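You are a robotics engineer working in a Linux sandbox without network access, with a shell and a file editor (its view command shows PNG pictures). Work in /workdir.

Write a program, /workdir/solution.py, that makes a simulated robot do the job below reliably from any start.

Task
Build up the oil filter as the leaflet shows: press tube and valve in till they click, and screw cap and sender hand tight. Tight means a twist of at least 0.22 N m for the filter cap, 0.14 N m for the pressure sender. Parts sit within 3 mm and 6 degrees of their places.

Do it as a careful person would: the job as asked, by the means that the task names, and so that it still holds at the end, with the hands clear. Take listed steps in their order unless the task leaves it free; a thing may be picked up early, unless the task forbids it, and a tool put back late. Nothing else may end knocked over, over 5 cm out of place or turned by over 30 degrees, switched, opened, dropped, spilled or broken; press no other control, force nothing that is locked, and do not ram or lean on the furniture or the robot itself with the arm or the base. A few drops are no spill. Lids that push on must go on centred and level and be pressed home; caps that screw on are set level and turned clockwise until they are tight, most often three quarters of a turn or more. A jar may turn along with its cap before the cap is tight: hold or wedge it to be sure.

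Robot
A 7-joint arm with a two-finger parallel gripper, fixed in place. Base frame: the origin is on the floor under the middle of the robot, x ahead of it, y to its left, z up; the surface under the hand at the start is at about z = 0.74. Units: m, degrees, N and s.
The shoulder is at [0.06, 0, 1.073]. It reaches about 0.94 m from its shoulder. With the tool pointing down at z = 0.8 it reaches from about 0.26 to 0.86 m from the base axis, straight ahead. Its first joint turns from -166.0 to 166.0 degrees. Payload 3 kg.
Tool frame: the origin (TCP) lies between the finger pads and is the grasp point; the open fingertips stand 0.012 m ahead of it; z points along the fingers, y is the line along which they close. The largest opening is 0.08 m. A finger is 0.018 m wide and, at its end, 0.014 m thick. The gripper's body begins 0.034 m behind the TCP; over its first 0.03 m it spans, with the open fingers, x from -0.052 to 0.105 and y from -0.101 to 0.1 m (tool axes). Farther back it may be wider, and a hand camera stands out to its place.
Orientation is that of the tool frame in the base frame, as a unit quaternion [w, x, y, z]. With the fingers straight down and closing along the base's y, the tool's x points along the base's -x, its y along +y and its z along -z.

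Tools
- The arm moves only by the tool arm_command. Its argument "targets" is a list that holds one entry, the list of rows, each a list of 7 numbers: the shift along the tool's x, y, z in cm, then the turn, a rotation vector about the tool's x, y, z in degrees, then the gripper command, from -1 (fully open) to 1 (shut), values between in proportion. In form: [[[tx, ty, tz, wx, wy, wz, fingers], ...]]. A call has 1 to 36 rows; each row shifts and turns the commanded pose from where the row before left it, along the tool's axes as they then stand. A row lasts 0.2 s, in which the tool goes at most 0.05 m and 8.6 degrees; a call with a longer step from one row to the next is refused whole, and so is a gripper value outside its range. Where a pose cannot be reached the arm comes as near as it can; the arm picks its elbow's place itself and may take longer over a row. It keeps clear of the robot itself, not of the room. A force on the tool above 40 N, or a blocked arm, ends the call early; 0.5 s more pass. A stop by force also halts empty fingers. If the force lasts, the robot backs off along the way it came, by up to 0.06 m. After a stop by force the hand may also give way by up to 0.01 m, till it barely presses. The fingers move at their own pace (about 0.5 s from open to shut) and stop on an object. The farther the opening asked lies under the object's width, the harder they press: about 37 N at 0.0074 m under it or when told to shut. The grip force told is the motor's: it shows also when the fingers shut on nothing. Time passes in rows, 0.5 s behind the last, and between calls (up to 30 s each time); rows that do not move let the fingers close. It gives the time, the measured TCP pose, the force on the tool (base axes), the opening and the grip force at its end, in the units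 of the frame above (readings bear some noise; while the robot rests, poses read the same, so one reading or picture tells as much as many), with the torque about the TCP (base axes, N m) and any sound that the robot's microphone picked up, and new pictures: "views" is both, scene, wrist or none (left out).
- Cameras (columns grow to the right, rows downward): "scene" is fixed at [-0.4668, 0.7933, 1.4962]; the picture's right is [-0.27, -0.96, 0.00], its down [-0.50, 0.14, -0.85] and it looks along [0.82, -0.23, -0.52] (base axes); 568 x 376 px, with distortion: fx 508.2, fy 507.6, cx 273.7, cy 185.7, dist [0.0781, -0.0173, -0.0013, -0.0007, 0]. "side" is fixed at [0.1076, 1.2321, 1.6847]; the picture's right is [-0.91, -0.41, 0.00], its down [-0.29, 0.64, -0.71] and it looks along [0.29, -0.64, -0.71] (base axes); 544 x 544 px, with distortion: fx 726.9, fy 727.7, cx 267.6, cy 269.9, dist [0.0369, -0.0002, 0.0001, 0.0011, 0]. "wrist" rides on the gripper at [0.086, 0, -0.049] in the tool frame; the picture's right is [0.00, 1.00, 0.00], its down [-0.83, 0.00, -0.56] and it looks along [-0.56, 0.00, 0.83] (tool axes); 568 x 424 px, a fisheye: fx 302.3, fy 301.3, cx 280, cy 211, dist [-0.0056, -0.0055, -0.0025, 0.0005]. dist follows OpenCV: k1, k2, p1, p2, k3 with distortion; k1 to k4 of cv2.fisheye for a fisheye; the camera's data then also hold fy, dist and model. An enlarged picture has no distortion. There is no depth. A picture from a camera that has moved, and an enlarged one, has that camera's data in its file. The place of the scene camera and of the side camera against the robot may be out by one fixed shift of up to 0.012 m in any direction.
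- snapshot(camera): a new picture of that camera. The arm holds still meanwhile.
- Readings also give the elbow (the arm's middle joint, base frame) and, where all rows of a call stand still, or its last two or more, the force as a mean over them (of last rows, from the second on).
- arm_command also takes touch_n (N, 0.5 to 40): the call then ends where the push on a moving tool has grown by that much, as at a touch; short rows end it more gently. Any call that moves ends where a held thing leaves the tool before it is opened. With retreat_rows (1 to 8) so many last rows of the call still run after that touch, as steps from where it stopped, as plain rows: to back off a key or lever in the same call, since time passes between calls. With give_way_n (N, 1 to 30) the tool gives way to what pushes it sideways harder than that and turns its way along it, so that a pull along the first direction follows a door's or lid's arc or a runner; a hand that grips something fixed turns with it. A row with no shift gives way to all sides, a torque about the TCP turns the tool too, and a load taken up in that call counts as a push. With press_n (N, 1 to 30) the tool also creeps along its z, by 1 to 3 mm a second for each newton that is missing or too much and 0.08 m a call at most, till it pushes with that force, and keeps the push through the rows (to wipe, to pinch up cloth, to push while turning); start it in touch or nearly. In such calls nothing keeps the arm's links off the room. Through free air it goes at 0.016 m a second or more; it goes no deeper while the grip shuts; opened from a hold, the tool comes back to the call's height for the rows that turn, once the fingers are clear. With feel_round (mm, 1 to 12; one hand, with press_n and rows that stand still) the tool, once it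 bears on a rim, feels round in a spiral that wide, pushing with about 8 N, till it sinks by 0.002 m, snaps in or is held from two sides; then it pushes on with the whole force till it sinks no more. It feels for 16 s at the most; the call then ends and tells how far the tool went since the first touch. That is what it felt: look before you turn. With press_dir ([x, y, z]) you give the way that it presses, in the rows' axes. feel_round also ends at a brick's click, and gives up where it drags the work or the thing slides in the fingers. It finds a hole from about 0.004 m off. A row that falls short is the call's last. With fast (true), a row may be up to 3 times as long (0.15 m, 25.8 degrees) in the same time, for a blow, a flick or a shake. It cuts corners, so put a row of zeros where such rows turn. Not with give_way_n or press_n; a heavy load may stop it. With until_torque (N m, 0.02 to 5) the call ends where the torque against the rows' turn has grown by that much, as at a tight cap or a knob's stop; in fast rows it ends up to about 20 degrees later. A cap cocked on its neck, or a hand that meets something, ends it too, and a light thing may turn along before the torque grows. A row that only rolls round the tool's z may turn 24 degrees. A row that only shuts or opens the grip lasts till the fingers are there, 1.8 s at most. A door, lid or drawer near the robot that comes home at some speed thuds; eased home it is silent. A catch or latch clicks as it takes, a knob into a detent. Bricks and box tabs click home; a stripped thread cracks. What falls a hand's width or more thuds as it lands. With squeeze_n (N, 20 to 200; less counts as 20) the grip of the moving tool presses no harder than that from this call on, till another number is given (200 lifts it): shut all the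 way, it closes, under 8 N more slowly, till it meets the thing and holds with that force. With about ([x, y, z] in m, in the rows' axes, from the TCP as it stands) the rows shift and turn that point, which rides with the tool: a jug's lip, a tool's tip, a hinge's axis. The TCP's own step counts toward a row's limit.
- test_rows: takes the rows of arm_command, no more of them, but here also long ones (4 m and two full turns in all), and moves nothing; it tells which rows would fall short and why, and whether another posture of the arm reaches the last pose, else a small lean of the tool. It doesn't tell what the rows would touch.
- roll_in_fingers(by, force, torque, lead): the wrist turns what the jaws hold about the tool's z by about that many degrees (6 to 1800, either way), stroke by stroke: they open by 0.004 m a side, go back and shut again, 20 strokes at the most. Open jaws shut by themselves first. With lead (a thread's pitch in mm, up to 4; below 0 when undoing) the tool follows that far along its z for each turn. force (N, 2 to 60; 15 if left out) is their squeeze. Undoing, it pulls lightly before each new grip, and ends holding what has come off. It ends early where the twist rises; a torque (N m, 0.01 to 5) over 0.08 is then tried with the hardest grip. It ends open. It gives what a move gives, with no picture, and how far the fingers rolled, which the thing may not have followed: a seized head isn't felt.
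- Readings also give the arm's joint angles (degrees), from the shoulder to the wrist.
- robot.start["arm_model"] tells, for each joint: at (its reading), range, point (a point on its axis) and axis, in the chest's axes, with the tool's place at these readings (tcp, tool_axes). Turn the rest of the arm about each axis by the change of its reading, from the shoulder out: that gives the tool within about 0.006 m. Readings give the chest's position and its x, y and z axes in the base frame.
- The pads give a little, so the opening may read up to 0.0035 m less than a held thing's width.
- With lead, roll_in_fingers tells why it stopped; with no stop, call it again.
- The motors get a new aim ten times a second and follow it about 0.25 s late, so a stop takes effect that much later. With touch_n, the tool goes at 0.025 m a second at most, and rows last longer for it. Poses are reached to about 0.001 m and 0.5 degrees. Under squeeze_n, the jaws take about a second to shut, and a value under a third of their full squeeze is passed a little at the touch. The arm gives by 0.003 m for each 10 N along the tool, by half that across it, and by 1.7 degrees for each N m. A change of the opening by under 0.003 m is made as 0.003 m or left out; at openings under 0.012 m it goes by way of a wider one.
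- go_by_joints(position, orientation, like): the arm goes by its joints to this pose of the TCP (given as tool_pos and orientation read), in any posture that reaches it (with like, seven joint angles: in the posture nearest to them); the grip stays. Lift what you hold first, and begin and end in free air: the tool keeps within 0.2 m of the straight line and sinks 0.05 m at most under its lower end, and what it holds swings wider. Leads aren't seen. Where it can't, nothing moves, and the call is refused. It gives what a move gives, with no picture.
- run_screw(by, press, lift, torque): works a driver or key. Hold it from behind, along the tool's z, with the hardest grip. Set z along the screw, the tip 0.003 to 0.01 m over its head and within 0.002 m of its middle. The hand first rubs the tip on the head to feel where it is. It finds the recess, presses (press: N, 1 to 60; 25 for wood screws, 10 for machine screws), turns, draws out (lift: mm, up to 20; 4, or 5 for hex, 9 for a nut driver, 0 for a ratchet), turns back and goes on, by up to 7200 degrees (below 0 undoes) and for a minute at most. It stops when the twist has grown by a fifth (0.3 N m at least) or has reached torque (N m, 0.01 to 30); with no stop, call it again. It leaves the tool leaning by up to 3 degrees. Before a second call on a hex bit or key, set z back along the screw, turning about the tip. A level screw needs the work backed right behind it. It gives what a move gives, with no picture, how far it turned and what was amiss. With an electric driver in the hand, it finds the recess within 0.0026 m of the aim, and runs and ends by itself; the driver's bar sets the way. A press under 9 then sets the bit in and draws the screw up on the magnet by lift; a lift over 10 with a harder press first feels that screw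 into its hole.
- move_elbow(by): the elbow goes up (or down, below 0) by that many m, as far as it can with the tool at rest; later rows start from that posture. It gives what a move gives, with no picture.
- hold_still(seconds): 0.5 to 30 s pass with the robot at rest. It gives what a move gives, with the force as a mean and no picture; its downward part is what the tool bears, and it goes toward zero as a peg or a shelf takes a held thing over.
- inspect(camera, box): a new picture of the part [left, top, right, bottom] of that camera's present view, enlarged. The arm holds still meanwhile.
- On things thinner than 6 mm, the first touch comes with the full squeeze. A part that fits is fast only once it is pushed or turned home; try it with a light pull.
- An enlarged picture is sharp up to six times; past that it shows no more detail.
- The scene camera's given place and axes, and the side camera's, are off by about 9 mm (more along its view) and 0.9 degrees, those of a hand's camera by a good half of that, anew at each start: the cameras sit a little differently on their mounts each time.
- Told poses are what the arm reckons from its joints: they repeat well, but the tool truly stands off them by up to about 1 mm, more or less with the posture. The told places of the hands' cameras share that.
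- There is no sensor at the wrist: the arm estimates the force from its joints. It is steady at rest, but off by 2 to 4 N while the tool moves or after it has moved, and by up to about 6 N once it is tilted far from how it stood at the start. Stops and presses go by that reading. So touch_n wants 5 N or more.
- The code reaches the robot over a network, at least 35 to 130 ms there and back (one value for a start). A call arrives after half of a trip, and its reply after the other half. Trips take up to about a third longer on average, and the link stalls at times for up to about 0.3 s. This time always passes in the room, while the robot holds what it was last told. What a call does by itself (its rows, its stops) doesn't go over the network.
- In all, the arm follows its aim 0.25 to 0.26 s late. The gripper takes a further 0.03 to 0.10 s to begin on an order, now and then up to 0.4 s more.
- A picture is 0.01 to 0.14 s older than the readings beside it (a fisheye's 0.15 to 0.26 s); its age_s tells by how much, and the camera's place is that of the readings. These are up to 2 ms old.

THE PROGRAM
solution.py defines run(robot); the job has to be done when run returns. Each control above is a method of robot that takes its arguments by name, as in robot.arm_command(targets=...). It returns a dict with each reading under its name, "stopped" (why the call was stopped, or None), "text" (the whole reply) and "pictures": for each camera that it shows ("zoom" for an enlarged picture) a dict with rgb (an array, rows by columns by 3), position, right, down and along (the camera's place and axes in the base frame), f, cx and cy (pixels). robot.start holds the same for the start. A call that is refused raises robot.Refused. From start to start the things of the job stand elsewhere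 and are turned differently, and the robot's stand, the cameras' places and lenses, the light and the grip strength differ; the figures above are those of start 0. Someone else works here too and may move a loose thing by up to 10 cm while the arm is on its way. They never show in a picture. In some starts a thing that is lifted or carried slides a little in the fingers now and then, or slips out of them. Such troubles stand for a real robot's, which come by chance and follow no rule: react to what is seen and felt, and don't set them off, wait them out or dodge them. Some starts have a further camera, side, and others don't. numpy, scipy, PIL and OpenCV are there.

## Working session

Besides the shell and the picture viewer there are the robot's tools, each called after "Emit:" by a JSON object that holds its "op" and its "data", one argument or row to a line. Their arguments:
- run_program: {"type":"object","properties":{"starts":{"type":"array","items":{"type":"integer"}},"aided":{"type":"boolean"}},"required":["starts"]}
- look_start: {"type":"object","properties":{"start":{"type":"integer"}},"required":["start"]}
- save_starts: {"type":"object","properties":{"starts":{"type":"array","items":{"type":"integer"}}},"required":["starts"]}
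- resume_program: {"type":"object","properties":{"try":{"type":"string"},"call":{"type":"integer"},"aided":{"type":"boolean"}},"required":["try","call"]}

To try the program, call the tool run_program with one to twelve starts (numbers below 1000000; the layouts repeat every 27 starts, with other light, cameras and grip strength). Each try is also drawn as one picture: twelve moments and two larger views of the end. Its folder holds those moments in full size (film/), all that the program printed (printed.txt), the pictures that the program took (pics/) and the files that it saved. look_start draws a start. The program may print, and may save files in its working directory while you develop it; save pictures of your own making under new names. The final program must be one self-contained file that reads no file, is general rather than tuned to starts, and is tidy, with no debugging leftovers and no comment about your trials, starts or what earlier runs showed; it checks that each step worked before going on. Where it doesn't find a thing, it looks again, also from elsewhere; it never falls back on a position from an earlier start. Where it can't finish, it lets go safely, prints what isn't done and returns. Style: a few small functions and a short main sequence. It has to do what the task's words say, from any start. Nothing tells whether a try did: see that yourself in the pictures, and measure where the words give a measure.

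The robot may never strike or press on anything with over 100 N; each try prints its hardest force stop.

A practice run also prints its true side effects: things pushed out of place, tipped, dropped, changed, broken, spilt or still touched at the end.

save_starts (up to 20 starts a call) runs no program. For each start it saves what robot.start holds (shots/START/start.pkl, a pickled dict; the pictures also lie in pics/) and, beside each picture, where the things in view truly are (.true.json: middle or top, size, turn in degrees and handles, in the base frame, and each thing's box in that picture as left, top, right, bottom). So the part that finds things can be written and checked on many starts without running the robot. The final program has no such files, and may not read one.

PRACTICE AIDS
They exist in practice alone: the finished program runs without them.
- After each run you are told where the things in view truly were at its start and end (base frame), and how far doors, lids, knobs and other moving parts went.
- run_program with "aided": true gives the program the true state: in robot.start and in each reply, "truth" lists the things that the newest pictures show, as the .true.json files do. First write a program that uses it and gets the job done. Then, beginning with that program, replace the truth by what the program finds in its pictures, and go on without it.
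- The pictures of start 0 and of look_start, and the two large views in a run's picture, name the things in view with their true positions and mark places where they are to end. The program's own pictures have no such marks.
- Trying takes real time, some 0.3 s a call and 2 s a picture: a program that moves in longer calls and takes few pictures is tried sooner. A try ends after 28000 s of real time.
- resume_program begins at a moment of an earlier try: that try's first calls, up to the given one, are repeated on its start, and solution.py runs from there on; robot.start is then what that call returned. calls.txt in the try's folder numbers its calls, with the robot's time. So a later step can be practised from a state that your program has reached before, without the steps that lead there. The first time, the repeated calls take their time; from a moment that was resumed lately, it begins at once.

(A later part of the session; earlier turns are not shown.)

```bash
cd /workdir && cat src/d_view.py src/f_arm.py
```

```text
# ---------------------------------------------------------------- pictures

CAMERA = Pose([0.086, 0, -0.049], frame(np.array([-0.5617, 0, 0.8273]), Y))

# Colours against that of the table, as logarithms: brightness, red over green, green over blue; then their spreads.
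COLOURS = {"wood": (-0.1, 0.0, 0.0, 0.3, 0.05, 0.06), "white": (0.5, -0.2, -0.28, 0.2, 0.05, 0.07),
           "grey": (-0.25, -0.23, -0.3, 0.35, 0.06, 0.08), "black": (-0.9, -0.22, -0.3, 0.3, 0.08, 0.1),
           "navy": (-0.45, -0.42, -0.52, 0.25, 0.07, 0.08), "blue": (-0.2, -0.65, -0.8, 0.35, 0.15, 0.15),
           "green": (-0.2, -0.55, 0.0, 0.25, 0.2, 0.1), "cream": (0.15, -0.17, -0.15, 0.3, 0.05, 0.07),
           "amber": (-0.5, 0.02, 0.3, 0.45, 0.08, 0.18)}


def tones(rgb):
    r, g, b = np.moveaxis(np.log(np.float32(rgb) + 10), -1, 0)
    return np.stack([(r + g + b) / 3, r - g, g - b], -1)


def lens_pixels(lens, P):
    """Where points, given in the camera's frame, show in its picture."""
    if lens.get("model") == "fisheye":
        r = np.hypot(P[..., :1], P[..., 1:2]) + 1e-9
        angle = np.arctan2(r, P[..., 2:])
        flat = P[..., :2] * (angle * np.polyval([*lens["dist"][::-1], 1], np.minimum(angle ** 2, 2)) / r)
    else:
        flat = P[..., :2] / np.maximum(P[..., 2:], 1e-3)
    return flat * [lens["f"], lens.get("fy", lens["f"])] + [lens["cx"], lens["cy"]]


class View:
    """A picture of the hand's camera, with the hand's pose and opening, the camera's mount and the table's tones."""

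    def __init__(self, picture, tool_pos, opening, mount, table):
        self.lens, self.rgb, self.opening, self.table = picture, picture["rgb"], opening, table
        axes = np.column_stack([picture[key] for key in ("right", "down", "along")])
        self.tool = Pose(tool_pos, Rotation.from_matrix(axes).as_matrix() @ CAMERA.R.T)
        self.camera = self.tool @ mount

    def pixels(self, P):
        return lens_pixels(self.lens, self.camera.inv @ P)

    def cover(self, things, margin):
        """The mask of the pixels that these shapes take up in these poses."""
        mask = np.zeros(self.rgb.shape[:2], np.uint8)
        for shape, pose in things:
            for piece in shape.pieces:
                corners = pose @ piece.outline
                spots = self.pixels(np.vstack([corners, (corners[:, None] + corners[:8]).reshape(-1, 3) / 2]))
                cv2.fillConvexPoly(mask, cv2.convexHull(np.int32(spots.clip(-1e4, 1e4))), 1)
        return cv2.dilate(mask, np.ones((2 * margin + 1,) * 2)) > 0

    @cached_property
    def colours(self):
        """How likely each pixel is of each of the COLOURS; all 0 where the hand is in the way, and on the border."""
        means, spreads = np.float32(list(COLOURS.values())).reshape(-1, 2, 3).transpose(1, 0, 2)
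        own = tones(cv2.GaussianBlur(self.rgb, (0, 0), 0.7)) - self.table
        likely = (1 + (((own[:, :, None] - means) / spreads) ** 2).sum(-1) / 8) ** -5.5 / spreads.prod(1)
        likely /= likely.sum(-1, keepdims=True)
        likely[self.cover([(fingers(self.opening), self.tool)], 6)] = 0
        likely[(self.rgb.max(-1) < 6)] = 0
        likely[[0, -1]] = likely[:, [0, -1]] = 0
        return likely

    def spots(self, P):
        """The rows and columns of the points' pixels."""
        u, v = np.moveaxis(self.pixels(P) + 0.5, -1, 0).astype(int)
        return v.clip(0, self.rgb.shape[0] - 1), u.clip(0, self.rgb.shape[1] - 1)

    def shows(self, P, colour):
        """How likely the points show in this colour."""
        return self.colours[(*self.spots(P), list(COLOURS).index(colour))]

    @cached_property
    def soft(self):
        return cv2.GaussianBlur(np.log(np.float32(self.rgb) + 25), (0, 0), 0.9)

    @cached_property
    def ridges(self):
        """How clearly an edge runs through each pixel, for eight directions along it."""
        dx, dy = (cv2.Sobel(self.soft, -1, *order, scale=1 / 8) for order in ((1, 0), (0, 1)))
        cos, sin, _ = np.float32([heading(22.5 * k) for k in range(8)]).T
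        across = np.dstack([(dx * dx).sum(2), (dx * dy).sum(2), (dy * dy).sum(2)]) @ [sin ** 2, -2 * sin * cos, cos ** 2]
        steepest = across.max(-1) + 1e-9
        crest = (steepest / cv2.dilate(steepest, np.ones((3, 3)))) ** 3 * steepest / (steepest + 0.03 ** 2)
        return crest[..., None] * np.square(np.square(across / steepest[..., None]))

    def contrast(self, spots, normals, reach):
        """How sharply the colour changes at each pixel along the normals, from -reach to reach."""
        along = np.arange(-reach - 1, reach + 2)[None, :, None] * normals[:, None]
        total = 0
        for side in (-1.5, 0, 1.5):
            grid = np.float32(spots[:, None] + along + side * normals[:, None, ::-1] * [1, -1])
            total += cv2.remap(self.soft, grid[..., 0], grid[..., 1], cv2.INTER_LINEAR, borderMode=cv2.BORDER_REPLICATE)
        return np.linalg.norm(total[:, 2:] - total[:, :-2], axis=2) / 6


# ---------------------------------------------------------------- fitting a shape to edges

def visible_edges(shape, pose, view, others):
    """Points on the shape's edges that the view shows, and their directions, in the shape's frame."""
    eye = view.camera.p
    found = [edge for piece in shape.pieces for edge in piece.edges(pose.inv @ eye)]
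    P, T = (np.vstack(column) for column in zip(*found))
    spots = view.pixels(pose @ P)
    keep = ((spots > 4) & (spots < np.array(view.rgb.shape[1::-1]) - 5)).all(1)
    for blocker, place in ((shape, pose), (fingers(view.opening), view.tool), *others):
        keep[keep] = ~blocker.hides(place.inv @ (pose @ P[keep]), place.inv @ eye)
    return P[keep], T[keep]


class Track:
    """The contrast across a shape's edges in one view, and how the edges move when the shape goes its ways."""

    def __init__(self, shape, pose, ways, view, spread, others):
        P, T = visible_edges(shape, pose, view, others)
        self.size = len(P)
        if not self.size:
            return
        spots = view.pixels(pose @ P)
        normals = unit(view.pixels(pose @ (P + 1e-4 * T)) - spots)[:, ::-1] * [1, -1]
        self.slopes = 1e3 * np.column_stack([((view.pixels(pose.nudged(way / 1e3) @ P) - spots) * normals).sum(1)
                                             for way in ways])
        self.sigma = max(1.0, spread * view.lens["f"] / np.linalg.norm(view.camera.p - pose @ shape.middle))
        reach = int(3 * self.sigma + 3)
        self.offsets = np.arange(-reach, reach + 1)
        contrast = view.contrast(spots, normals, reach)
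        peaks = ndimage.maximum_filter1d(contrast, 5, axis=1)
        self.strength = (contrast / (peaks + 1e-6)) ** 6 * peaks ** 2 / (peaks ** 2 + 0.04 ** 2)

    def pull(self, step):
        """Where each edge point is drawn to (pixels), and how firmly."""
        near = self.strength * np.exp(-0.5 * ((self.offsets - (self.slopes @ step)[:, None]) / self.sigma) ** 2)
        total = near.sum(1) + 1e-9
        return near @ self.offsets / total, total / (total + 0.5) / self.sigma ** 2

    def found(self, step):
        near = np.abs(self.offsets - (self.slopes @ step)[:, None]) < 1.6 * self.sigma
        return (self.strength * near).max(1) > 0.3


def align(shape, guess, ways, views, spread, others=(), rounds=6):
    """Moves a shape's edges onto those of the pictures; returns its pose and the share of the edges that were found.

    ways are the nudges by which the guess may be off, and spread (m) is how far off the edges may be at first.
    Others may hide the shape.
    """
    x, score = np.zeros(len(ways)), 0.0
    for blur in np.geomspace(spread, 0.25 * MM, rounds):
        tracks = [Track(shape, guess.nudged(x @ ways), ways, view, blur, others) for view in views]
        tracks = [track for track in tracks if track.size]
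        if not tracks:
            return guess, 0.0
        step = np.zeros(len(ways))
        for _ in range(6):
            A, b = np.eye(len(ways)) * 0.5, -0.5 * x
            for track in tracks:
                aim, weight = track.pull(step)
                A = A + track.slopes.T @ (track.slopes * weight[:, None])
                b = b + track.slopes.T @ (aim * weight)
            step = np.linalg.solve(A, b)
        x = x + step
        score = np.concatenate([track.found(step) for track in tracks]).mean()
    return guess.nudged(x @ ways), score


def edge_scores(shape, guess, nudges, views, others, slack):
    """How well the shape's edges show, give or take the slack (m), with each of the nudges."""
    scores, turns = 0, Rotation.from_rotvec(nudges[:, 3:]).as_matrix() @ guess.R
    for view in views:
        P, T = (rows[::len(rows) // 150 + 1] for rows in visible_edges(shape, guess, view, others))
        du, dv = (view.pixels(guess @ (P + 1e-4 * T)) - view.pixels(guess @ P)).T
        directions = np.rint(np.degrees(np.arctan2(dv, du)) / 22.5).astype(int) % 8
        window = (2 * round(slack * view.lens["f"] / np.linalg.norm(view.camera.p - guess @ shape.middle)) + 1,) * 2
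        ridges = cv2.blur(cv2.dilate(view.ridges, np.ones(window)), window)
        rows, columns = view.spots(P @ turns.transpose(0, 2, 1) + (guess.p + nudges[:, :3])[:, None])
        scores = scores + ridges[rows, columns, directions].sum(1) / max(len(P), 1) / len(views)
    return scores


def fit(part, guess, pivot, reach, views, others, give=(0.4,) * 6):
    """The part's pose in the views, and the share of its edges that were found. It is sought up to reach off the
    guess, in mm along the pivot's axes and in degrees about them, and then refined with that much give."""
    shifts, turns = pivot.R.T * MM, pivot.R.T * np.radians(1)
    ways = np.block([[shifts, 0 * shifts], [np.cross(turns, guess.p - pivot.p), turns]])
    lever = np.linalg.norm(guess @ part.outline - pivot.p, axis=1).max()
    units = np.repeat([1, np.degrees(MM / lever)], 3)
    strides = (2, 1) if np.prod(reach / units + 1) < 4000 else (4, 2, 1)
    counts, spans = np.zeros((1, 6)), np.ceil(reach / units) // strides[0]
    for stride in strides:
        counts = np.unique((counts[:, None] + stride * lattice(-spans, spans + 1, 1).reshape(-1, 6)).reshape(-1, 6), axis=0)
        scores = edge_scores(part, guess, counts * units @ ways, views, others, 0.5 * stride * MM)
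        counts, spans = counts[np.argsort(0.008 * np.linalg.norm(counts, axis=1) - scores)[:12]], np.sign(reach)
    pose = guess.nudged(counts[0] * units @ ways)
    ways = np.vstack([ways * np.array(give)[:, None], np.r_[0, 0, 0, 0.1 * pose.z]])
    return max((align(part, pose @ Pose(R=turn(Z, spin)), ways, views, 0.6 * MM, others, 3) for spin in part.spins),
               key=itemgetter(1))


# ---------------------------------------------------------------- seeking a shape by its colours

def template(shape, pose, eye, count):
    """About so many points that the eye sees on the shape and just beside it: the points, the colours of the
    pieces there, and whether they are on it."""
    sight = Pose(eye, frame(pose @ shape.middle - eye, X))
    outline = sight.inv @ (pose @ shape.outline)
    flat, margin = outline[:, :2] / outline[:, 2:], 3 * MM + shape.radius / 8
    low, high = flat.min(0) - margin / outline[:, 2].min(), flat.max(0) + margin / outline[:, 2].min()
    flat = lattice(low, high, np.sqrt((high - low).prod() / 500)).reshape(-1, 2)
    P = (pose.inv @ sight) @ (np.c_[flat, np.ones(len(flat))] * outline[:, 2].min())
    P, gap = shape.trace(P, unit(P - pose.inv @ eye))
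    chosen = np.flatnonzero((gap < 0) | (gap > 2 * MM) & (gap < 2 * MM + margin))
    chosen = chosen[np.argsort(np.arange(len(chosen)) * 0.618034 % 1)[:count]]
    colours = np.array([list(COLOURS).index(piece.colour) for piece in shape.pieces])
    nearest = np.argmin([piece.distance(P[chosen]) for piece in shape.pieces], axis=0)
    return pose @ P[chosen], colours[nearest], gap[chosen] < 0


def likeness(shape, pose, shifts, views, count):
    """How well the views' colours suit the shape in this pose with each of the shifts: 1 at the best."""
    suits, seen = np.zeros((2, len(shifts))), np.zeros((2, len(shifts)))
    for view in views:
        P, colours, on = template(shape, pose, view.camera.p, count)
        rows, columns = view.spots(shifts[:, None] + P)
        sides = np.float32([on, ~on]) / np.maximum([[on.sum()], [(~on).sum()]], 1)
        suits += sides @ view.colours[rows, columns, colours].T
        seen += sides @ (view.colours[rows, columns, 0] > 0).T
    on, beside = suits / np.maximum(seen, 0.5 * min(len(views), 3))
    return on - beside


def scan(shape, rest, yaws, cells, views, best=3):
    """The likeliest poses of a shape that rests like this on one of the cells, with their likeness."""
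    def search(cells, yaws, count):
        middle = cells.mean(0)
        poses = [Pose(middle, turn(Z, yaw)) @ rest for yaw in yaws]
        scores = np.array([likeness(shape, pose, cells - middle, views, count) for pose in poses])
        return scores.max(0), np.asarray(yaws)[scores.argmax(0)]

    own = sorted({list(COLOURS).index(piece.colour) for piece in shape.pieces})
    probes = rest @ shape.skin[::len(shape.skin) // 12] * 0.8
    hints = sum(view.colours[..., own].sum(-1)[view.spots(cells[:, None] + probes)].mean(1) for view in views)
    cells = cells[np.argsort(-hints)[:3000]]
    rough, found = search(cells, yaws[::2], 60)[0], []
    around = lattice([-4, -4, 0], [5, 5, 1], 1).reshape(-1, 3)
    while len(found) < best and rough.max() > -1:
        peak = cells[rough.argmax()]
        rough[np.linalg.norm(cells - peak, axis=1) < shape.radius] = -1
        near = peak + around * shape.radius / 8
        scores, turns = search(near, yaws, 120)
        near, yaw = near[scores.argmax()] + around * shape.radius / 40, turns[scores.argmax()]
        scores, turns = search(near, yaw + np.arange(-8, 9, 4) * (len(yaws) > 1), 250)
        found.append((scores.max(), Pose(near[scores.argmax()], turn(Z, turns[scores.argmax()])) @ rest))
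    return sorted(found, key=first, reverse=True)


# ---------------------------------------------------------------- the arm

ROW_UNITS = np.repeat([100, 180 / np.pi], 3)
SWING = np.radians([60, 40, 60, 50, 60, 50, 180])


class Arm:
    """The robot's controls. pose is where the tool is, aim where it has been told to be;
    load is the part that it carries, hold how that was taken, and held its pose in the tool's frame."""

    def __init__(self, robot):
        self.robot, self.kin = robot, Kinematics(robot.start)
        self.lens, self.mount, self.opening = robot.start["pictures"]["wrist"], CAMERA, OPEN
        seen = tones(self.lens["rgb"]).reshape(-1, 3)
        warmth = seen[:, 1] + seen[:, 2]
        self.table = np.median(seen[warmth > np.percentile(warmth, 97) - 0.25], axis=0)
        self.load, self.hold, self.held, self.clicked = None, None, None, False
        self.note(robot.start)
        self.aim = self.pose

    def note(self, reply):
        w, x, y, z = reply["orientation"]
        self.pose = Pose(reply["tool_pos"], Rotation.from_quat([x, y, z, w]).as_matrix())
        self.q, self.width = np.radians(reply["joint angles"]), reply["width"]
        self.force, self.torque = np.array(reply["force"]), np.array(reply["wrist_torque"])
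        self.stopped = reply["stopped"]
        self.clicked |= any(sound in str(reply.get("heard")) for sound in ("snap", "click"))

    def follow(self, poses, **options):
        """Leads the tool through the poses, one a row, till they end or it is stopped."""
        rows = []
        for pose in poses:
            row = np.round((self.aim.step_to(pose).reshape(2, 3) @ self.aim.R).ravel() * ROW_UNITS, 2)
            self.aim = self.aim @ Pose().nudged(row / ROW_UNITS)
            rows.append([*row.tolist(), float(np.clip(1 - 2 * self.opening / OPEN, -1, 1))])
        for i in range(0, len(rows), 36):
            self.note(self.robot.arm_command(targets=[rows[i:i + 36]], **options))
            if self.stopped:
                break
        if self.stopped or "press_n" in options:
            self.aim = self.pose

    def line(self, goal, pace=0.03, spin=7.0, rest=0, **options):
        """Moves the tool straight to the goal, by at most pace (m) and spin (degrees) a row."""
        whole = self.aim.step_to(goal)
        count = int(max(np.linalg.norm(whole[:3]) / pace, np.degrees(np.linalg.norm(whole[3:])) / spin)) + 1
        self.follow([self.aim.nudged(whole * k / count) for k in range(1, count + 1)] + [goal] * rest, **options)

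    def shift(self, by, pace=0.03, **options):
        self.line(self.aim.shifted(by), pace, **options)

    def swing(self, goal, q):
        """Moves by the joints to the goal, in the posture q."""
        stages = np.linspace(self.q, q, int(np.abs((q - self.q) / SWING).max()) + 2)[1:]
        for pose, stage in zip([self.kin.chain(stage)[0] for stage in stages[:-1]] + [goal], stages):
            x, y, z, w = Rotation.from_matrix(pose.R).as_quat().tolist()
            try:
                self.note(self.robot.go_by_joints(position=pose.p.tolist(), orientation=[w, x, y, z],
                                                  like=np.degrees(stage).tolist()))
            except self.robot.Refused as refusal:
                raise NoWay(f"the arm cannot swing there: {refusal}") from refusal
            self.aim = self.pose if self.stopped else pose
            if self.stopped:
                break

    def grip(self, opening, squeeze=200):
        self.opening = opening
        self.follow([self.aim] * 3, squeeze_n=squeeze)

    def press(self, force, along=(0, 0, 0), **options):
        """Presses down with this force, while sliding along."""
        steps = np.linspace(np.zeros(3), along, int(np.linalg.norm(along) / (4 * MM)) + 6)
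        self.follow([self.aim.shifted(step) for step in steps], press_n=force, press_dir=(-self.aim.R[2]).tolist(), **options)

    def ease_off(self):
        """Lifts the tool till it no longer presses down."""
        for _ in range(4):
            if self.force[2] > 3:
                self.shift(self.force[2] * 0.4 * MM * Z, 3 * MM, rest=1)
        self.aim = self.pose

    def look(self, at=None, radius=None):
        """A picture of the hand's camera: all that it sees, or enlarged round a point."""
        if at is None:
            picture = self.robot.snapshot(camera="wrist")["pictures"]["wrist"]
        else:
            seen = (self.pose @ self.mount).inv @ at
            middle = lens_pixels(self.lens, seen)
            half = max(45, self.lens["f"] * np.arctan2(radius, np.linalg.norm(seen)))
            size = np.array(self.lens["rgb"].shape[1::-1])
            box = np.r_[np.clip(middle - half, 0, size - 20), np.clip(middle + half, 20, size)]
            picture = self.robot.inspect(camera="wrist", box=box.round().astype(int).tolist())["pictures"]["zoom"]
        return View(picture, self.pose.p, round(self.width, 3), self.mount, self.table)
```

```bash
cd /workdir && cat src/g_move.py src/h_find.py
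```

```text
# ---------------------------------------------------------------- moving among the things

HOVER = 0.07


def depth_in(hull, P):
    return -(P[..., :2] @ hull.equations[:, :2].T + hull.equations[:, 2]).max(-1)


class Bench:
    """What is known of the table: its height, the outline of its top, the places of the things, points on whatever
    else is on it, and the bounds within which there is no wall."""

    def __init__(self, arm):
        self.height, self.places, self.clutter = 0.74, {}, np.zeros((0, 3))
        hand = arm.pose @ PALM.outline
        start = np.vstack([circle(np.zeros(3), 0.3)[0], *[hand + 0.03 * heading(45 * k) for k in range(8)]])
        self.top, self.bounds = ConvexHull(circle(arm.pose.p, 0.01)[0][:, :2]), ConvexHull(start[:, :2])

    def cells(self, low, high, step, place=Pose()):
        return (place @ lattice([*low, 0], [*high, step], step)[:, :, 0]) * [1, 1, 0] + self.height * Z

    def widen(self, view):
        """Takes in the bare table that the view shows."""
        cells = self.cells((-1.2, -1.2), (1.2, 1.2), 0.01)
        bare = cells[ndimage.binary_erosion(view.shows(cells, "wood") > 0.6, iterations=3)][:, :2]
        self.top, self.bounds = (ConvexHull(np.vstack([hull.points[hull.vertices], bare])) for hull in (self.top, self.bounds))

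    def in_reach(self, cells):
        """Those of the cells that are on the table and within the arm's reach."""
        return cells[(depth_in(self.top, cells) > -0.03) & (np.linalg.norm(cells[..., :2], axis=-1) < 0.95)]

    def room(self, P):
        """How far the points stay off the table and the bounds."""
        return min(P[:, 2].min() - self.height, depth_in(self.bounds, P).min())

    def ground(self, middle, reach, step):
        """Cells round a point, on the table or on the housing's plate."""
        cells = self.cells((-reach, -reach), (reach, reach), step, Pose(middle))
        cells = cells[np.linalg.norm((cells - middle)[..., :2], axis=2) < reach]
        cells[self.under(HOUSING, cells), 2] += HOUSING.pieces[0].z1
        return cells

    def under(self, shape, cells):
        """Which of the table's cells the shape's base covers."""
        return shape.pieces[0].distance(self.places[shape].inv @ cells + 3 * MM * Z) < 0

    def seat(self, part):
        return Pose(self.places[HOUSING] @ part.seat)

    def others(self, *shapes):
        return [(shape, pose) for shape, pose in self.places.items() if shape not in shapes]

    def cloud(self, *without):
        return np.vstack([self.clutter, *[pose @ shape.skin for shape, pose in self.others(*without)]])

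    def gap(self, shape, pose, cloud):
        """How far the shape stays off these and the cloud's points."""
        local = pose.inv @ cloud
        local = local[((local > shape.outline.min(0) - 0.03) & (local < shape.outline.max(0) + 0.03)).all(1)]
        return shape.distance(local).min(initial=self.room(pose @ shape.outline))

    def hand_room(self, tool, opening, cloud):
        """The room round the hand beyond the least that it needs."""
        return min(self.gap(PALM, tool, cloud) - 5 * MM, 4 * self.gap(fingers(opening), tool, cloud))

    def arm_room(self, joints, cloud):
        balls = np.linspace(joints[3], joints[5], 8)
        return np.linalg.norm(cloud[::5, None] - balls, axis=2).min(initial=self.room(balls)) - 0.075


def comfort(arm, bench, tool, opening, cloud, lift=HOVER):
    """How well the hand can come straight down to this pose: below 0 not at all, 1 with room to spare."""
    room = 1.0
    for height in np.arange(0, lift + 0.02, 0.02):
        room = min(room, bench.hand_room(tool.shifted(height * Z), opening, cloud) / 0.012)
        if room < 0:
            return room
    above = arm.kin.posture(tool.shifted(lift * Z))
    q = None if above is None else arm.kin.solve(tool, above, ease=False)
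    if q is None:
        return -1.0
    slack = (min(arm.kin.margin(q), arm.kin.margin(above)) - 4) / 12
    return min(room, slack, bench.arm_room(arm.kin.chain(q)[1], cloud) / 0.02)


def way_is_free(arm, bench, start, end, cloud):
    """Whether the arm and its load stay clear from posture to posture."""
    for q in np.linspace(start, end, int(np.abs(end - start).max() / 0.07) + 2):
        tool, joints, _ = arm.kin.chain(q)
        load = bench.gap(arm.load, tool @ arm.held, cloud) if arm.load else 1
        if min(bench.hand_room(tool, OPEN, cloud), bench.arm_room(joints, cloud), load) < 0.012:
            return False
    return True


def raised(tool, height):
    """The pose that much higher, and drawn towards the robot where that is much."""
    return tool.shifted(height * Z - max(0, height - 0.05) * 0.6 * heading(bearing(tool.p)))


def travel(arm, bench, goal):
    """Takes the tool to the goal, going over the things by no more than is needed."""
    cloud = bench.cloud(arm.load)
    for up, down in sorted(product((0, 0.05, 0.1, 0.17, 0.25), repeat=2), key=sum):
        start, end = raised(arm.aim, up), raised(goal, down)
        here, there = arm.kin.solve(start, arm.q, ease=False), arm.kin.posture(end)
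        if here is None or there is None or not way_is_free(arm, bench, here, there, cloud):
            continue
        if up:
            arm.line(raised(arm.aim, min(up, 0.05)))
            arm.line(start)
        arm.swing(end, there)
        if down and not arm.stopped:
            arm.line(raised(goal, min(down, 0.05)))
            arm.line(goal)
        if arm.stopped:
            raise Trouble("the arm was stopped on its way: " + arm.stopped)
        return
    raise NoWay("there is no free way for the arm")


def go_to_see(arm, bench, target, distance, side=0, pitch=56, subject=None):
    """Points the camera at the target, from about so many degrees to the side and above, where nothing
    but the subject hides it."""
    cloud = bench.cloud()
    blockers = [(shape, pose.inv) for shape, pose in bench.others(subject)
                if shape.distance(pose.inv @ target[None]) > 0.012]
    for more_side, more_pitch in sorted(product(range(-120, 121, 30), (0, 12, -12, 24, -24)),
                                        key=lambda more: abs(more[0]) + 2 * abs(more[1])):
        tool = Pose(R=hand_axes(bearing(target) + side + more_side, 55.8 - pitch - more_pitch))
        eye = target - distance * (tool @ CAMERA).z
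        tool = tool.shifted(eye - tool @ CAMERA.p)
        if any(shape.hides(into @ target[None], into @ eye)[0] for shape, into in blockers):
            continue
        if bench.hand_room(tool, OPEN, cloud) > 0.02 and comfort(arm, bench, tool, OPEN, cloud, 0) > 0.4:
            return travel(arm, bench, tool)
    raise NoWay("there is no place to look from")


def descend(arm, tool):
    """Comes down to this pose, slowly towards the end, or else to a light touch."""
    arm.line(tool.shifted(0.012 * Z), 0.01, touch_n=8)
    if not arm.stopped:
        arm.line(tool, 2.5 * MM, touch_n=7)
    if arm.stopped:
        arm.ease_off()


def fingertips(tilt=0, x=0):
    """The pose of a hand whose shut fingers touch the origin, x mm off the middle of their ends."""
    return Pose(R=hand_axes(0, tilt)) @ Pose(np.array([-x, 0, -12.2]) * MM)


def touch_with_fingertips(arm, bench, tool):
    """Brings the shut fingers down till they bear on something, with the tool in about this pose."""
    arm.grip(0, 20)
    travel(arm, bench, tool.shifted(HOVER * Z))
    arm.line(tool.shifted(0.01 * Z), 0.01, touch_n=8)
    if not arm.stopped:
        arm.line(tool.shifted(-0.01 * Z), 2 * MM, touch_n=7)


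# ---------------------------------------------------------------- finding the housing

ANY_WAY = np.diag([0.01, 0.01, 0.01, 0.05, 0.05, 0.05])


def sweep(arm, bench):
    """Views from where the hand is, and from other places over the table."""
    yield arm.look()
    for side in (0, -30, 30, -60, 60, -15, 15, -45, 45):
        middle = bench.in_reach(bench.cells((-1, -1), (1, 1), 0.01)).mean(0)
        try:
            go_to_see(arm, bench, 0.68 * heading(bearing(middle) + side) + bench.height * Z, 0.46, pitch=60)
        except NoWay:
            continue
        yield arm.look()


def spot_housing(bench, view, least):
    bench.widen(view)
    cells = bench.in_reach(bench.cells((-1, -1), (1, 1), 0.01))
    score, guess = scan(HOUSING, Pose(-HOUSING.middle * [1, 1, 0]), range(0, 360, 15), cells, [view])[0]
    debug("spot", score, guess.p, bearing(guess.R[:, 0]))
    if score < least:
        raise NotSeen("the housing")
    return guess


def hand_eye(sightings, guess, doubt):
    """The housing's pose and the camera's mount that best suit the sightings, each the tool's pose and what the
    camera saw. doubt is how far the height of the guess may be off."""
    def unpack(x):
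        return guess.nudged(np.r_[x[:3], 0, 0, x[3]]), CAMERA.nudged(x[4:])

    def misfit(x):
        housing, mount = unpack(x)
        errors = [housing.step_to(tool @ mount @ seen) / np.repeat([0.6 * MM, 0.004], 3) for tool, seen in sightings]
        return np.r_[np.ravel(errors), x[2] / doubt, x[4:] / np.repeat([6 * MM, 0.008], 3)]

    return unpack(least_squares(misfit, np.zeros(10)).x)


def feel_height(arm, bench, housing):
    """The housing's pose at the height where a touch on its neck finds it."""
    neck = HOUSING.pieces[3]
    rim = housing.p + neck.z1 * Z - neck.bore * heading(bearing(housing.p))
    tool = Pose(rim, frame(Z, rim)) @ fingertips()
    touch_with_fingertips(arm, bench, tool)
    debug("touch", arm.pose.p[2] * 1000, arm.force)
    arm.press(7)
    debug("touch", arm.pose.p[2] * 1000, arm.force)
    rise = arm.pose.p[2] - tool.p[2]
    arm.shift(HOVER * Z)
    arm.grip(OPEN)
    return housing.shifted(rise * Z)


def measure_housing(arm, bench, guess):
    """Takes the housing's pose and the camera's mount from pictures from several sides."""
    go_to_see(arm, bench, guess @ HOUSING.middle, 0.36, pitch=60)
    guess, sightings = spot_housing(bench, arm.look(), 0.25), []
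    shifts = lattice([-0.03, -0.03, 0], [0.031, 0.031, MM], 3 * MM).reshape(-1, 3)
    for distance, side, pitch in ((0.33, 0, 42), (0.25, 75, 52), (0.25, -75, 52), (0.21, 0, 68), (0.36, 0, 60)):
        go_to_see(arm, bench, guess @ HOUSING.middle, distance, side, pitch)
        view = arm.look(guess @ HOUSING.middle, 0.11)
        nearer = guess.shifted(shifts[likeness(HOUSING, guess, shifts, [view], 300).argmax()])
        pose, score = align(HOUSING, nearer, ANY_WAY, [view], 4 * MM, rounds=8)
        debug("  cal", score, pose.p)
        if score > 0.7:
            sightings.append((view.tool, view.camera.inv @ pose))
            guess, arm.mount = hand_eye(sightings, guess, 0.1)
        elif not sightings:
            break
    if len(sightings) < 4:
        arm.mount = CAMERA
        raise NotSeen("the housing")
    debug("housing", guess.p * 1000, bearing(guess.R[:, 0]), CAMERA.step_to(arm.mount) * 1000)
    guess, arm.mount = hand_eye(sightings, feel_height(arm, bench, guess), 0.1 * MM)
    debug("housing", guess.p * 1000, bearing(guess.R[:, 0]), CAMERA.step_to(arm.mount) * 1000)
    bench.height, bench.places[HOUSING] = guess.p[2], guess


def find_housing(arm, bench):
    for view in sweep(arm, bench):
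        with suppress(NoWay, NotSeen):
            return measure_housing(arm, bench, spot_housing(bench, view, 0.36))
    raise NotSeen("the housing")


# ---------------------------------------------------------------- finding the parts

def overview(arm, bench, wider):
    """Whole pictures of the table round the housing."""
    stations = [(-0.15, 0.05, 60), (0.04, 0.05, 72), (0.22, 0.05, 60), (0.04, -0.12, 76)]
    if wider:
        stations += [(0.35, -0.1, 70), (-0.3, -0.1, 70), (0.04, 0.18, 80)]
    views = []
    for along, out, pitch in stations:
        target = bench.places[HOUSING] @ (along * X)
        with suppress(NoWay):
            go_to_see(arm, bench, target + out * heading(bearing(target)), 0.43, pitch=pitch)
            views.append(arm.look())
            bench.widen(views[-1])
    if not views:
        raise NoWay("there is no place to look from")
    return views


def candidates(bench, part, views, cells, close):
    """The poses in which the part may rest on these cells, with their merit (2 at the best), the likeliest first.
    In close views all its rests can be told apart, and it may lean."""
    found, others = [], bench.others(part)
    for other, place in bench.others(part, HOUSING, BOARD) * (not close):
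        cells = cells[other.distance(place.inv @ (cells + 0.01 * Z)) > 4 * MM]
    if BOARD in bench.places:
        cells = np.vstack([cells, cells[bench.under(BOARD, cells)] + BOARD.pieces[0].z1 * Z])
    guesses = [entry for rest in part.rests[:None if close else 2]
               for yaws in ([[0]] if abs(rest.z[2]) > 0.9 else [range(0, 180, 15), range(180, 360, 15)])
               for entry in scan(part, rest, yaws, cells, views, 1 if close else 2)]
    for colours, guess in guesses:
        sunk = [other.distance(place.inv @ guess @ part.skin) < -1.5 * MM for other, place in others if other != BOARD]
        if colours > max(0.15, 0.5 * max(score for score, _ in guesses)) and np.any(sunk, axis=0).mean() < 0.15:
            pivot = Pose(guess @ part.middle, turn(Z, bearing(guess.z)))
            angles = (8, 8, 0) if abs(guess.z[2]) > 0.9 else (0, 14, 4)
            pose, edges = fit(part, guess, pivot, (3, 3, 0, 0, 0, angles[2]), views, others, (1, 1, 0, 0, 0, 1))
            found.append((colours + edges, pose))
            if close:
                pose, edges = fit(part, guess, pivot, (3, 3, 4, *angles), views, others, (1, 1, 0.4, 0.4, 0.4, 1))
                found.append((colours + edges - 0.1, pose))
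    return sorted(found, key=first, reverse=True)


def place_board(bench, views):
    """Finds how the board is turned under the ring."""
    middle = bench.places[RING].p * [1, 1, 0] + bench.height * Z
    ways = np.diag([0.003, 0.003, 0, 0, 0, 0.15])[[0, 1, 5]]
    nearest = min(views, key=lambda view: np.linalg.norm(view.camera.p - middle))
    fits = [align(BOARD, Pose(middle, turn(Z, yaw)), ways, [nearest], 4 * MM, rounds=3) for yaw in range(0, 360, 12)]
    bench.places[BOARD] = align(BOARD, max(fits, key=itemgetter(1))[0], ways, views, 2 * MM, rounds=3)[0]
    debug("board", sorted([round(float(f[1]), 2) for f in fits])[::-1][:6], bearing(bench.places[BOARD].R[:, 0]))


def map_clutter(bench, views):
    """Points on whatever else is on the table. What hides a long stretch of it is a leaflet that leans back;
    the rest counts as low."""
    housing, step = bench.places[HOUSING], 0.005
    away = Pose(housing.p, frame(Z, housing.R[:, 0] * np.sign(housing.R[:, 1] @ housing.p)))
    cells = bench.cells((-0.6, -0.35), (0.6, 0.6), step, away)
    wood = np.array([view.shows(cells, "wood") for view in views])
    known = np.array([view.cover(bench.others(), 5)[view.spots(cells)] for view in views])
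    bare = ndimage.binary_opening((wood > 0.4).any(0), np.ones((3, 3)))
    on_table = depth_in(ConvexHull(cells[bare][:, :2]), cells) > 0
    taken = ndimage.binary_opening(((wood > 0) & ~known).any(0) & ~bare & on_table, np.ones((3, 3)))
    long = ndimage.binary_opening(~bare, np.ones((1, 44)))
    long = ndimage.binary_dilation(long, np.ones((7, 1))) & ~bare
    rising = np.zeros(taken.shape)
    for j in range(1, rising.shape[1]):
        card = long[:, j] & (taken[:, j] | (rising[:, j - 1] > 0))
        rising[card, j] = np.maximum(rising[card, j - 1], 0.015) + 1.75 * step
    heights = np.maximum(0.05 * taken, ndimage.grey_closing(rising.clip(0, 0.28), (15, 1)))
    beside = ndimage.minimum_filter(heights, 5)
    return np.vstack([(cells + z * Z)[::2, ::2][((heights >= z) & (beside < z + 0.01))[::2, ::2]]
                      for z in np.arange(0.01, 0.285, 0.01)])


def survey(bench, parts, views, reach):
    """Notes where these loose parts and the other things are. Returns the places where each part may be."""
    middle = bench.places[HOUSING] @ (0.08 * X)
    cells, found = bench.in_reach(bench.ground(middle, reach, 0.005)), {}
    for part in parts:
        bench.places.pop(part, None)
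    for part in sorted(parts, key=lambda part: -part.radius):
        entries = candidates(bench, part, views, cells, close=False)
        debug("survey", part.name, *[(round(float(m), 2), round(angle_between(p.z, Z)), (p @ part.middle * 1000).round()) for m, p in entries[:2]])
        poses = [pose for merit, pose in entries if merit > 0.6]
        if poses:
            found[part], bench.places[part] = poses, poses[0]
    if RING in found and bench.places[RING].p[2] > bench.height + 0.015:
        place_board(bench, views)
    bench.clutter = map_clutter(bench, views)
    return found


def close_views(arm, bench, part, pose, pitch):
    """Enlarged pictures, from two sides, of where the part may be."""
    views = []
    for side in (35, -35):
        go_to_see(arm, bench, pose @ part.middle, 0.19 + part.radius, side, pitch, part)
        views.append(arm.look(pose @ part.middle, 0.04 + 0.8 * part.radius))
    return views


def squared(part, pose):
    """The pose set on end if it nearly is, with its x axis away from the robot, or else up."""
    axes = frame(np.sign(pose.z[2]) * Z, pose.p) if abs(pose.z[2]) > 0.995 else frame(pose.z, Z)
    return Pose(pose @ part.middle, axes) @ Pose(-part.middle)


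def measure(arm, bench, part, guesses):
    """Looks closely at the places where the part may be, and notes its pose; whether it was seen."""
    for guess in guesses[:3]:
        with suppress(NoWay):
            views = close_views(arm, bench, part, guess, 58)
            found = candidates(bench, part, views, bench.ground(guess @ part.middle, 0.02, 0.003), close=True)
            debug("measure", part.name, *[(round(float(m), 2), round(angle_between(p.z, Z))) for m, p in found[:3]], found and found[0][1] @ part.middle * 1000, found and err(part, found[0][1]))
            if found and found[0][0] > 1.15:
                bench.places[part] = found[0][1]
                return True
    return False


Stand = namedtuple("Stand", "aside high")


def see_on_seat(arm, bench, part):
    """How far aside and how much too high the part stands on its seat; None if it is not seen there."""
    seat = bench.seat(part)
    arm.grip(OPEN)
    views = close_views(arm, bench, part, seat, 48)
    upright = seat.shifted((part.sits - part.seat[2]) / 2 * Z)
    searches = [(upright, reach) for reach in ((2, 2, 7, 0, 0, 0), (5, 5, 12, 14, 14, 0), (14, 14, 12, 8, 8, 0))]
    if part is RING:
        searches += [(seat @ Pose(0.035 * Z, turn(heading(way), 33)), (4, 4, 20, 14, 14, 0)) for way in range(0, 360, 45)]
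    fits = [fit(part, guess, Pose(guess @ part.middle), reach, views, bench.others(part)) for guess, reach in searches]
    pose, edges, colours = max(((pose, edges, likeness(part, pose, np.zeros((1, 3)), views, 300)[0]) for pose, edges in fits),
                               key=lambda entry: entry[1] + entry[2] / 2)
    debug("seat", part.name, edges, colours, (pose @ part.middle - seat @ part.middle) * 1000, angle_between(pose.z, Z), err(part, pose), bearing(pose.z))
    if edges < 0.58 or colours < 0.28:
        bench.places.pop(part, None)
        return None
    bench.places[part], off = pose, seat.inv @ pose
    return Stand(np.linalg.norm((off @ [0 * Z, 2 * part.middle])[:, :2], axis=1).max(),
                 (off @ part.outline)[:, 2].max() - 2 * part.middle[2])
```

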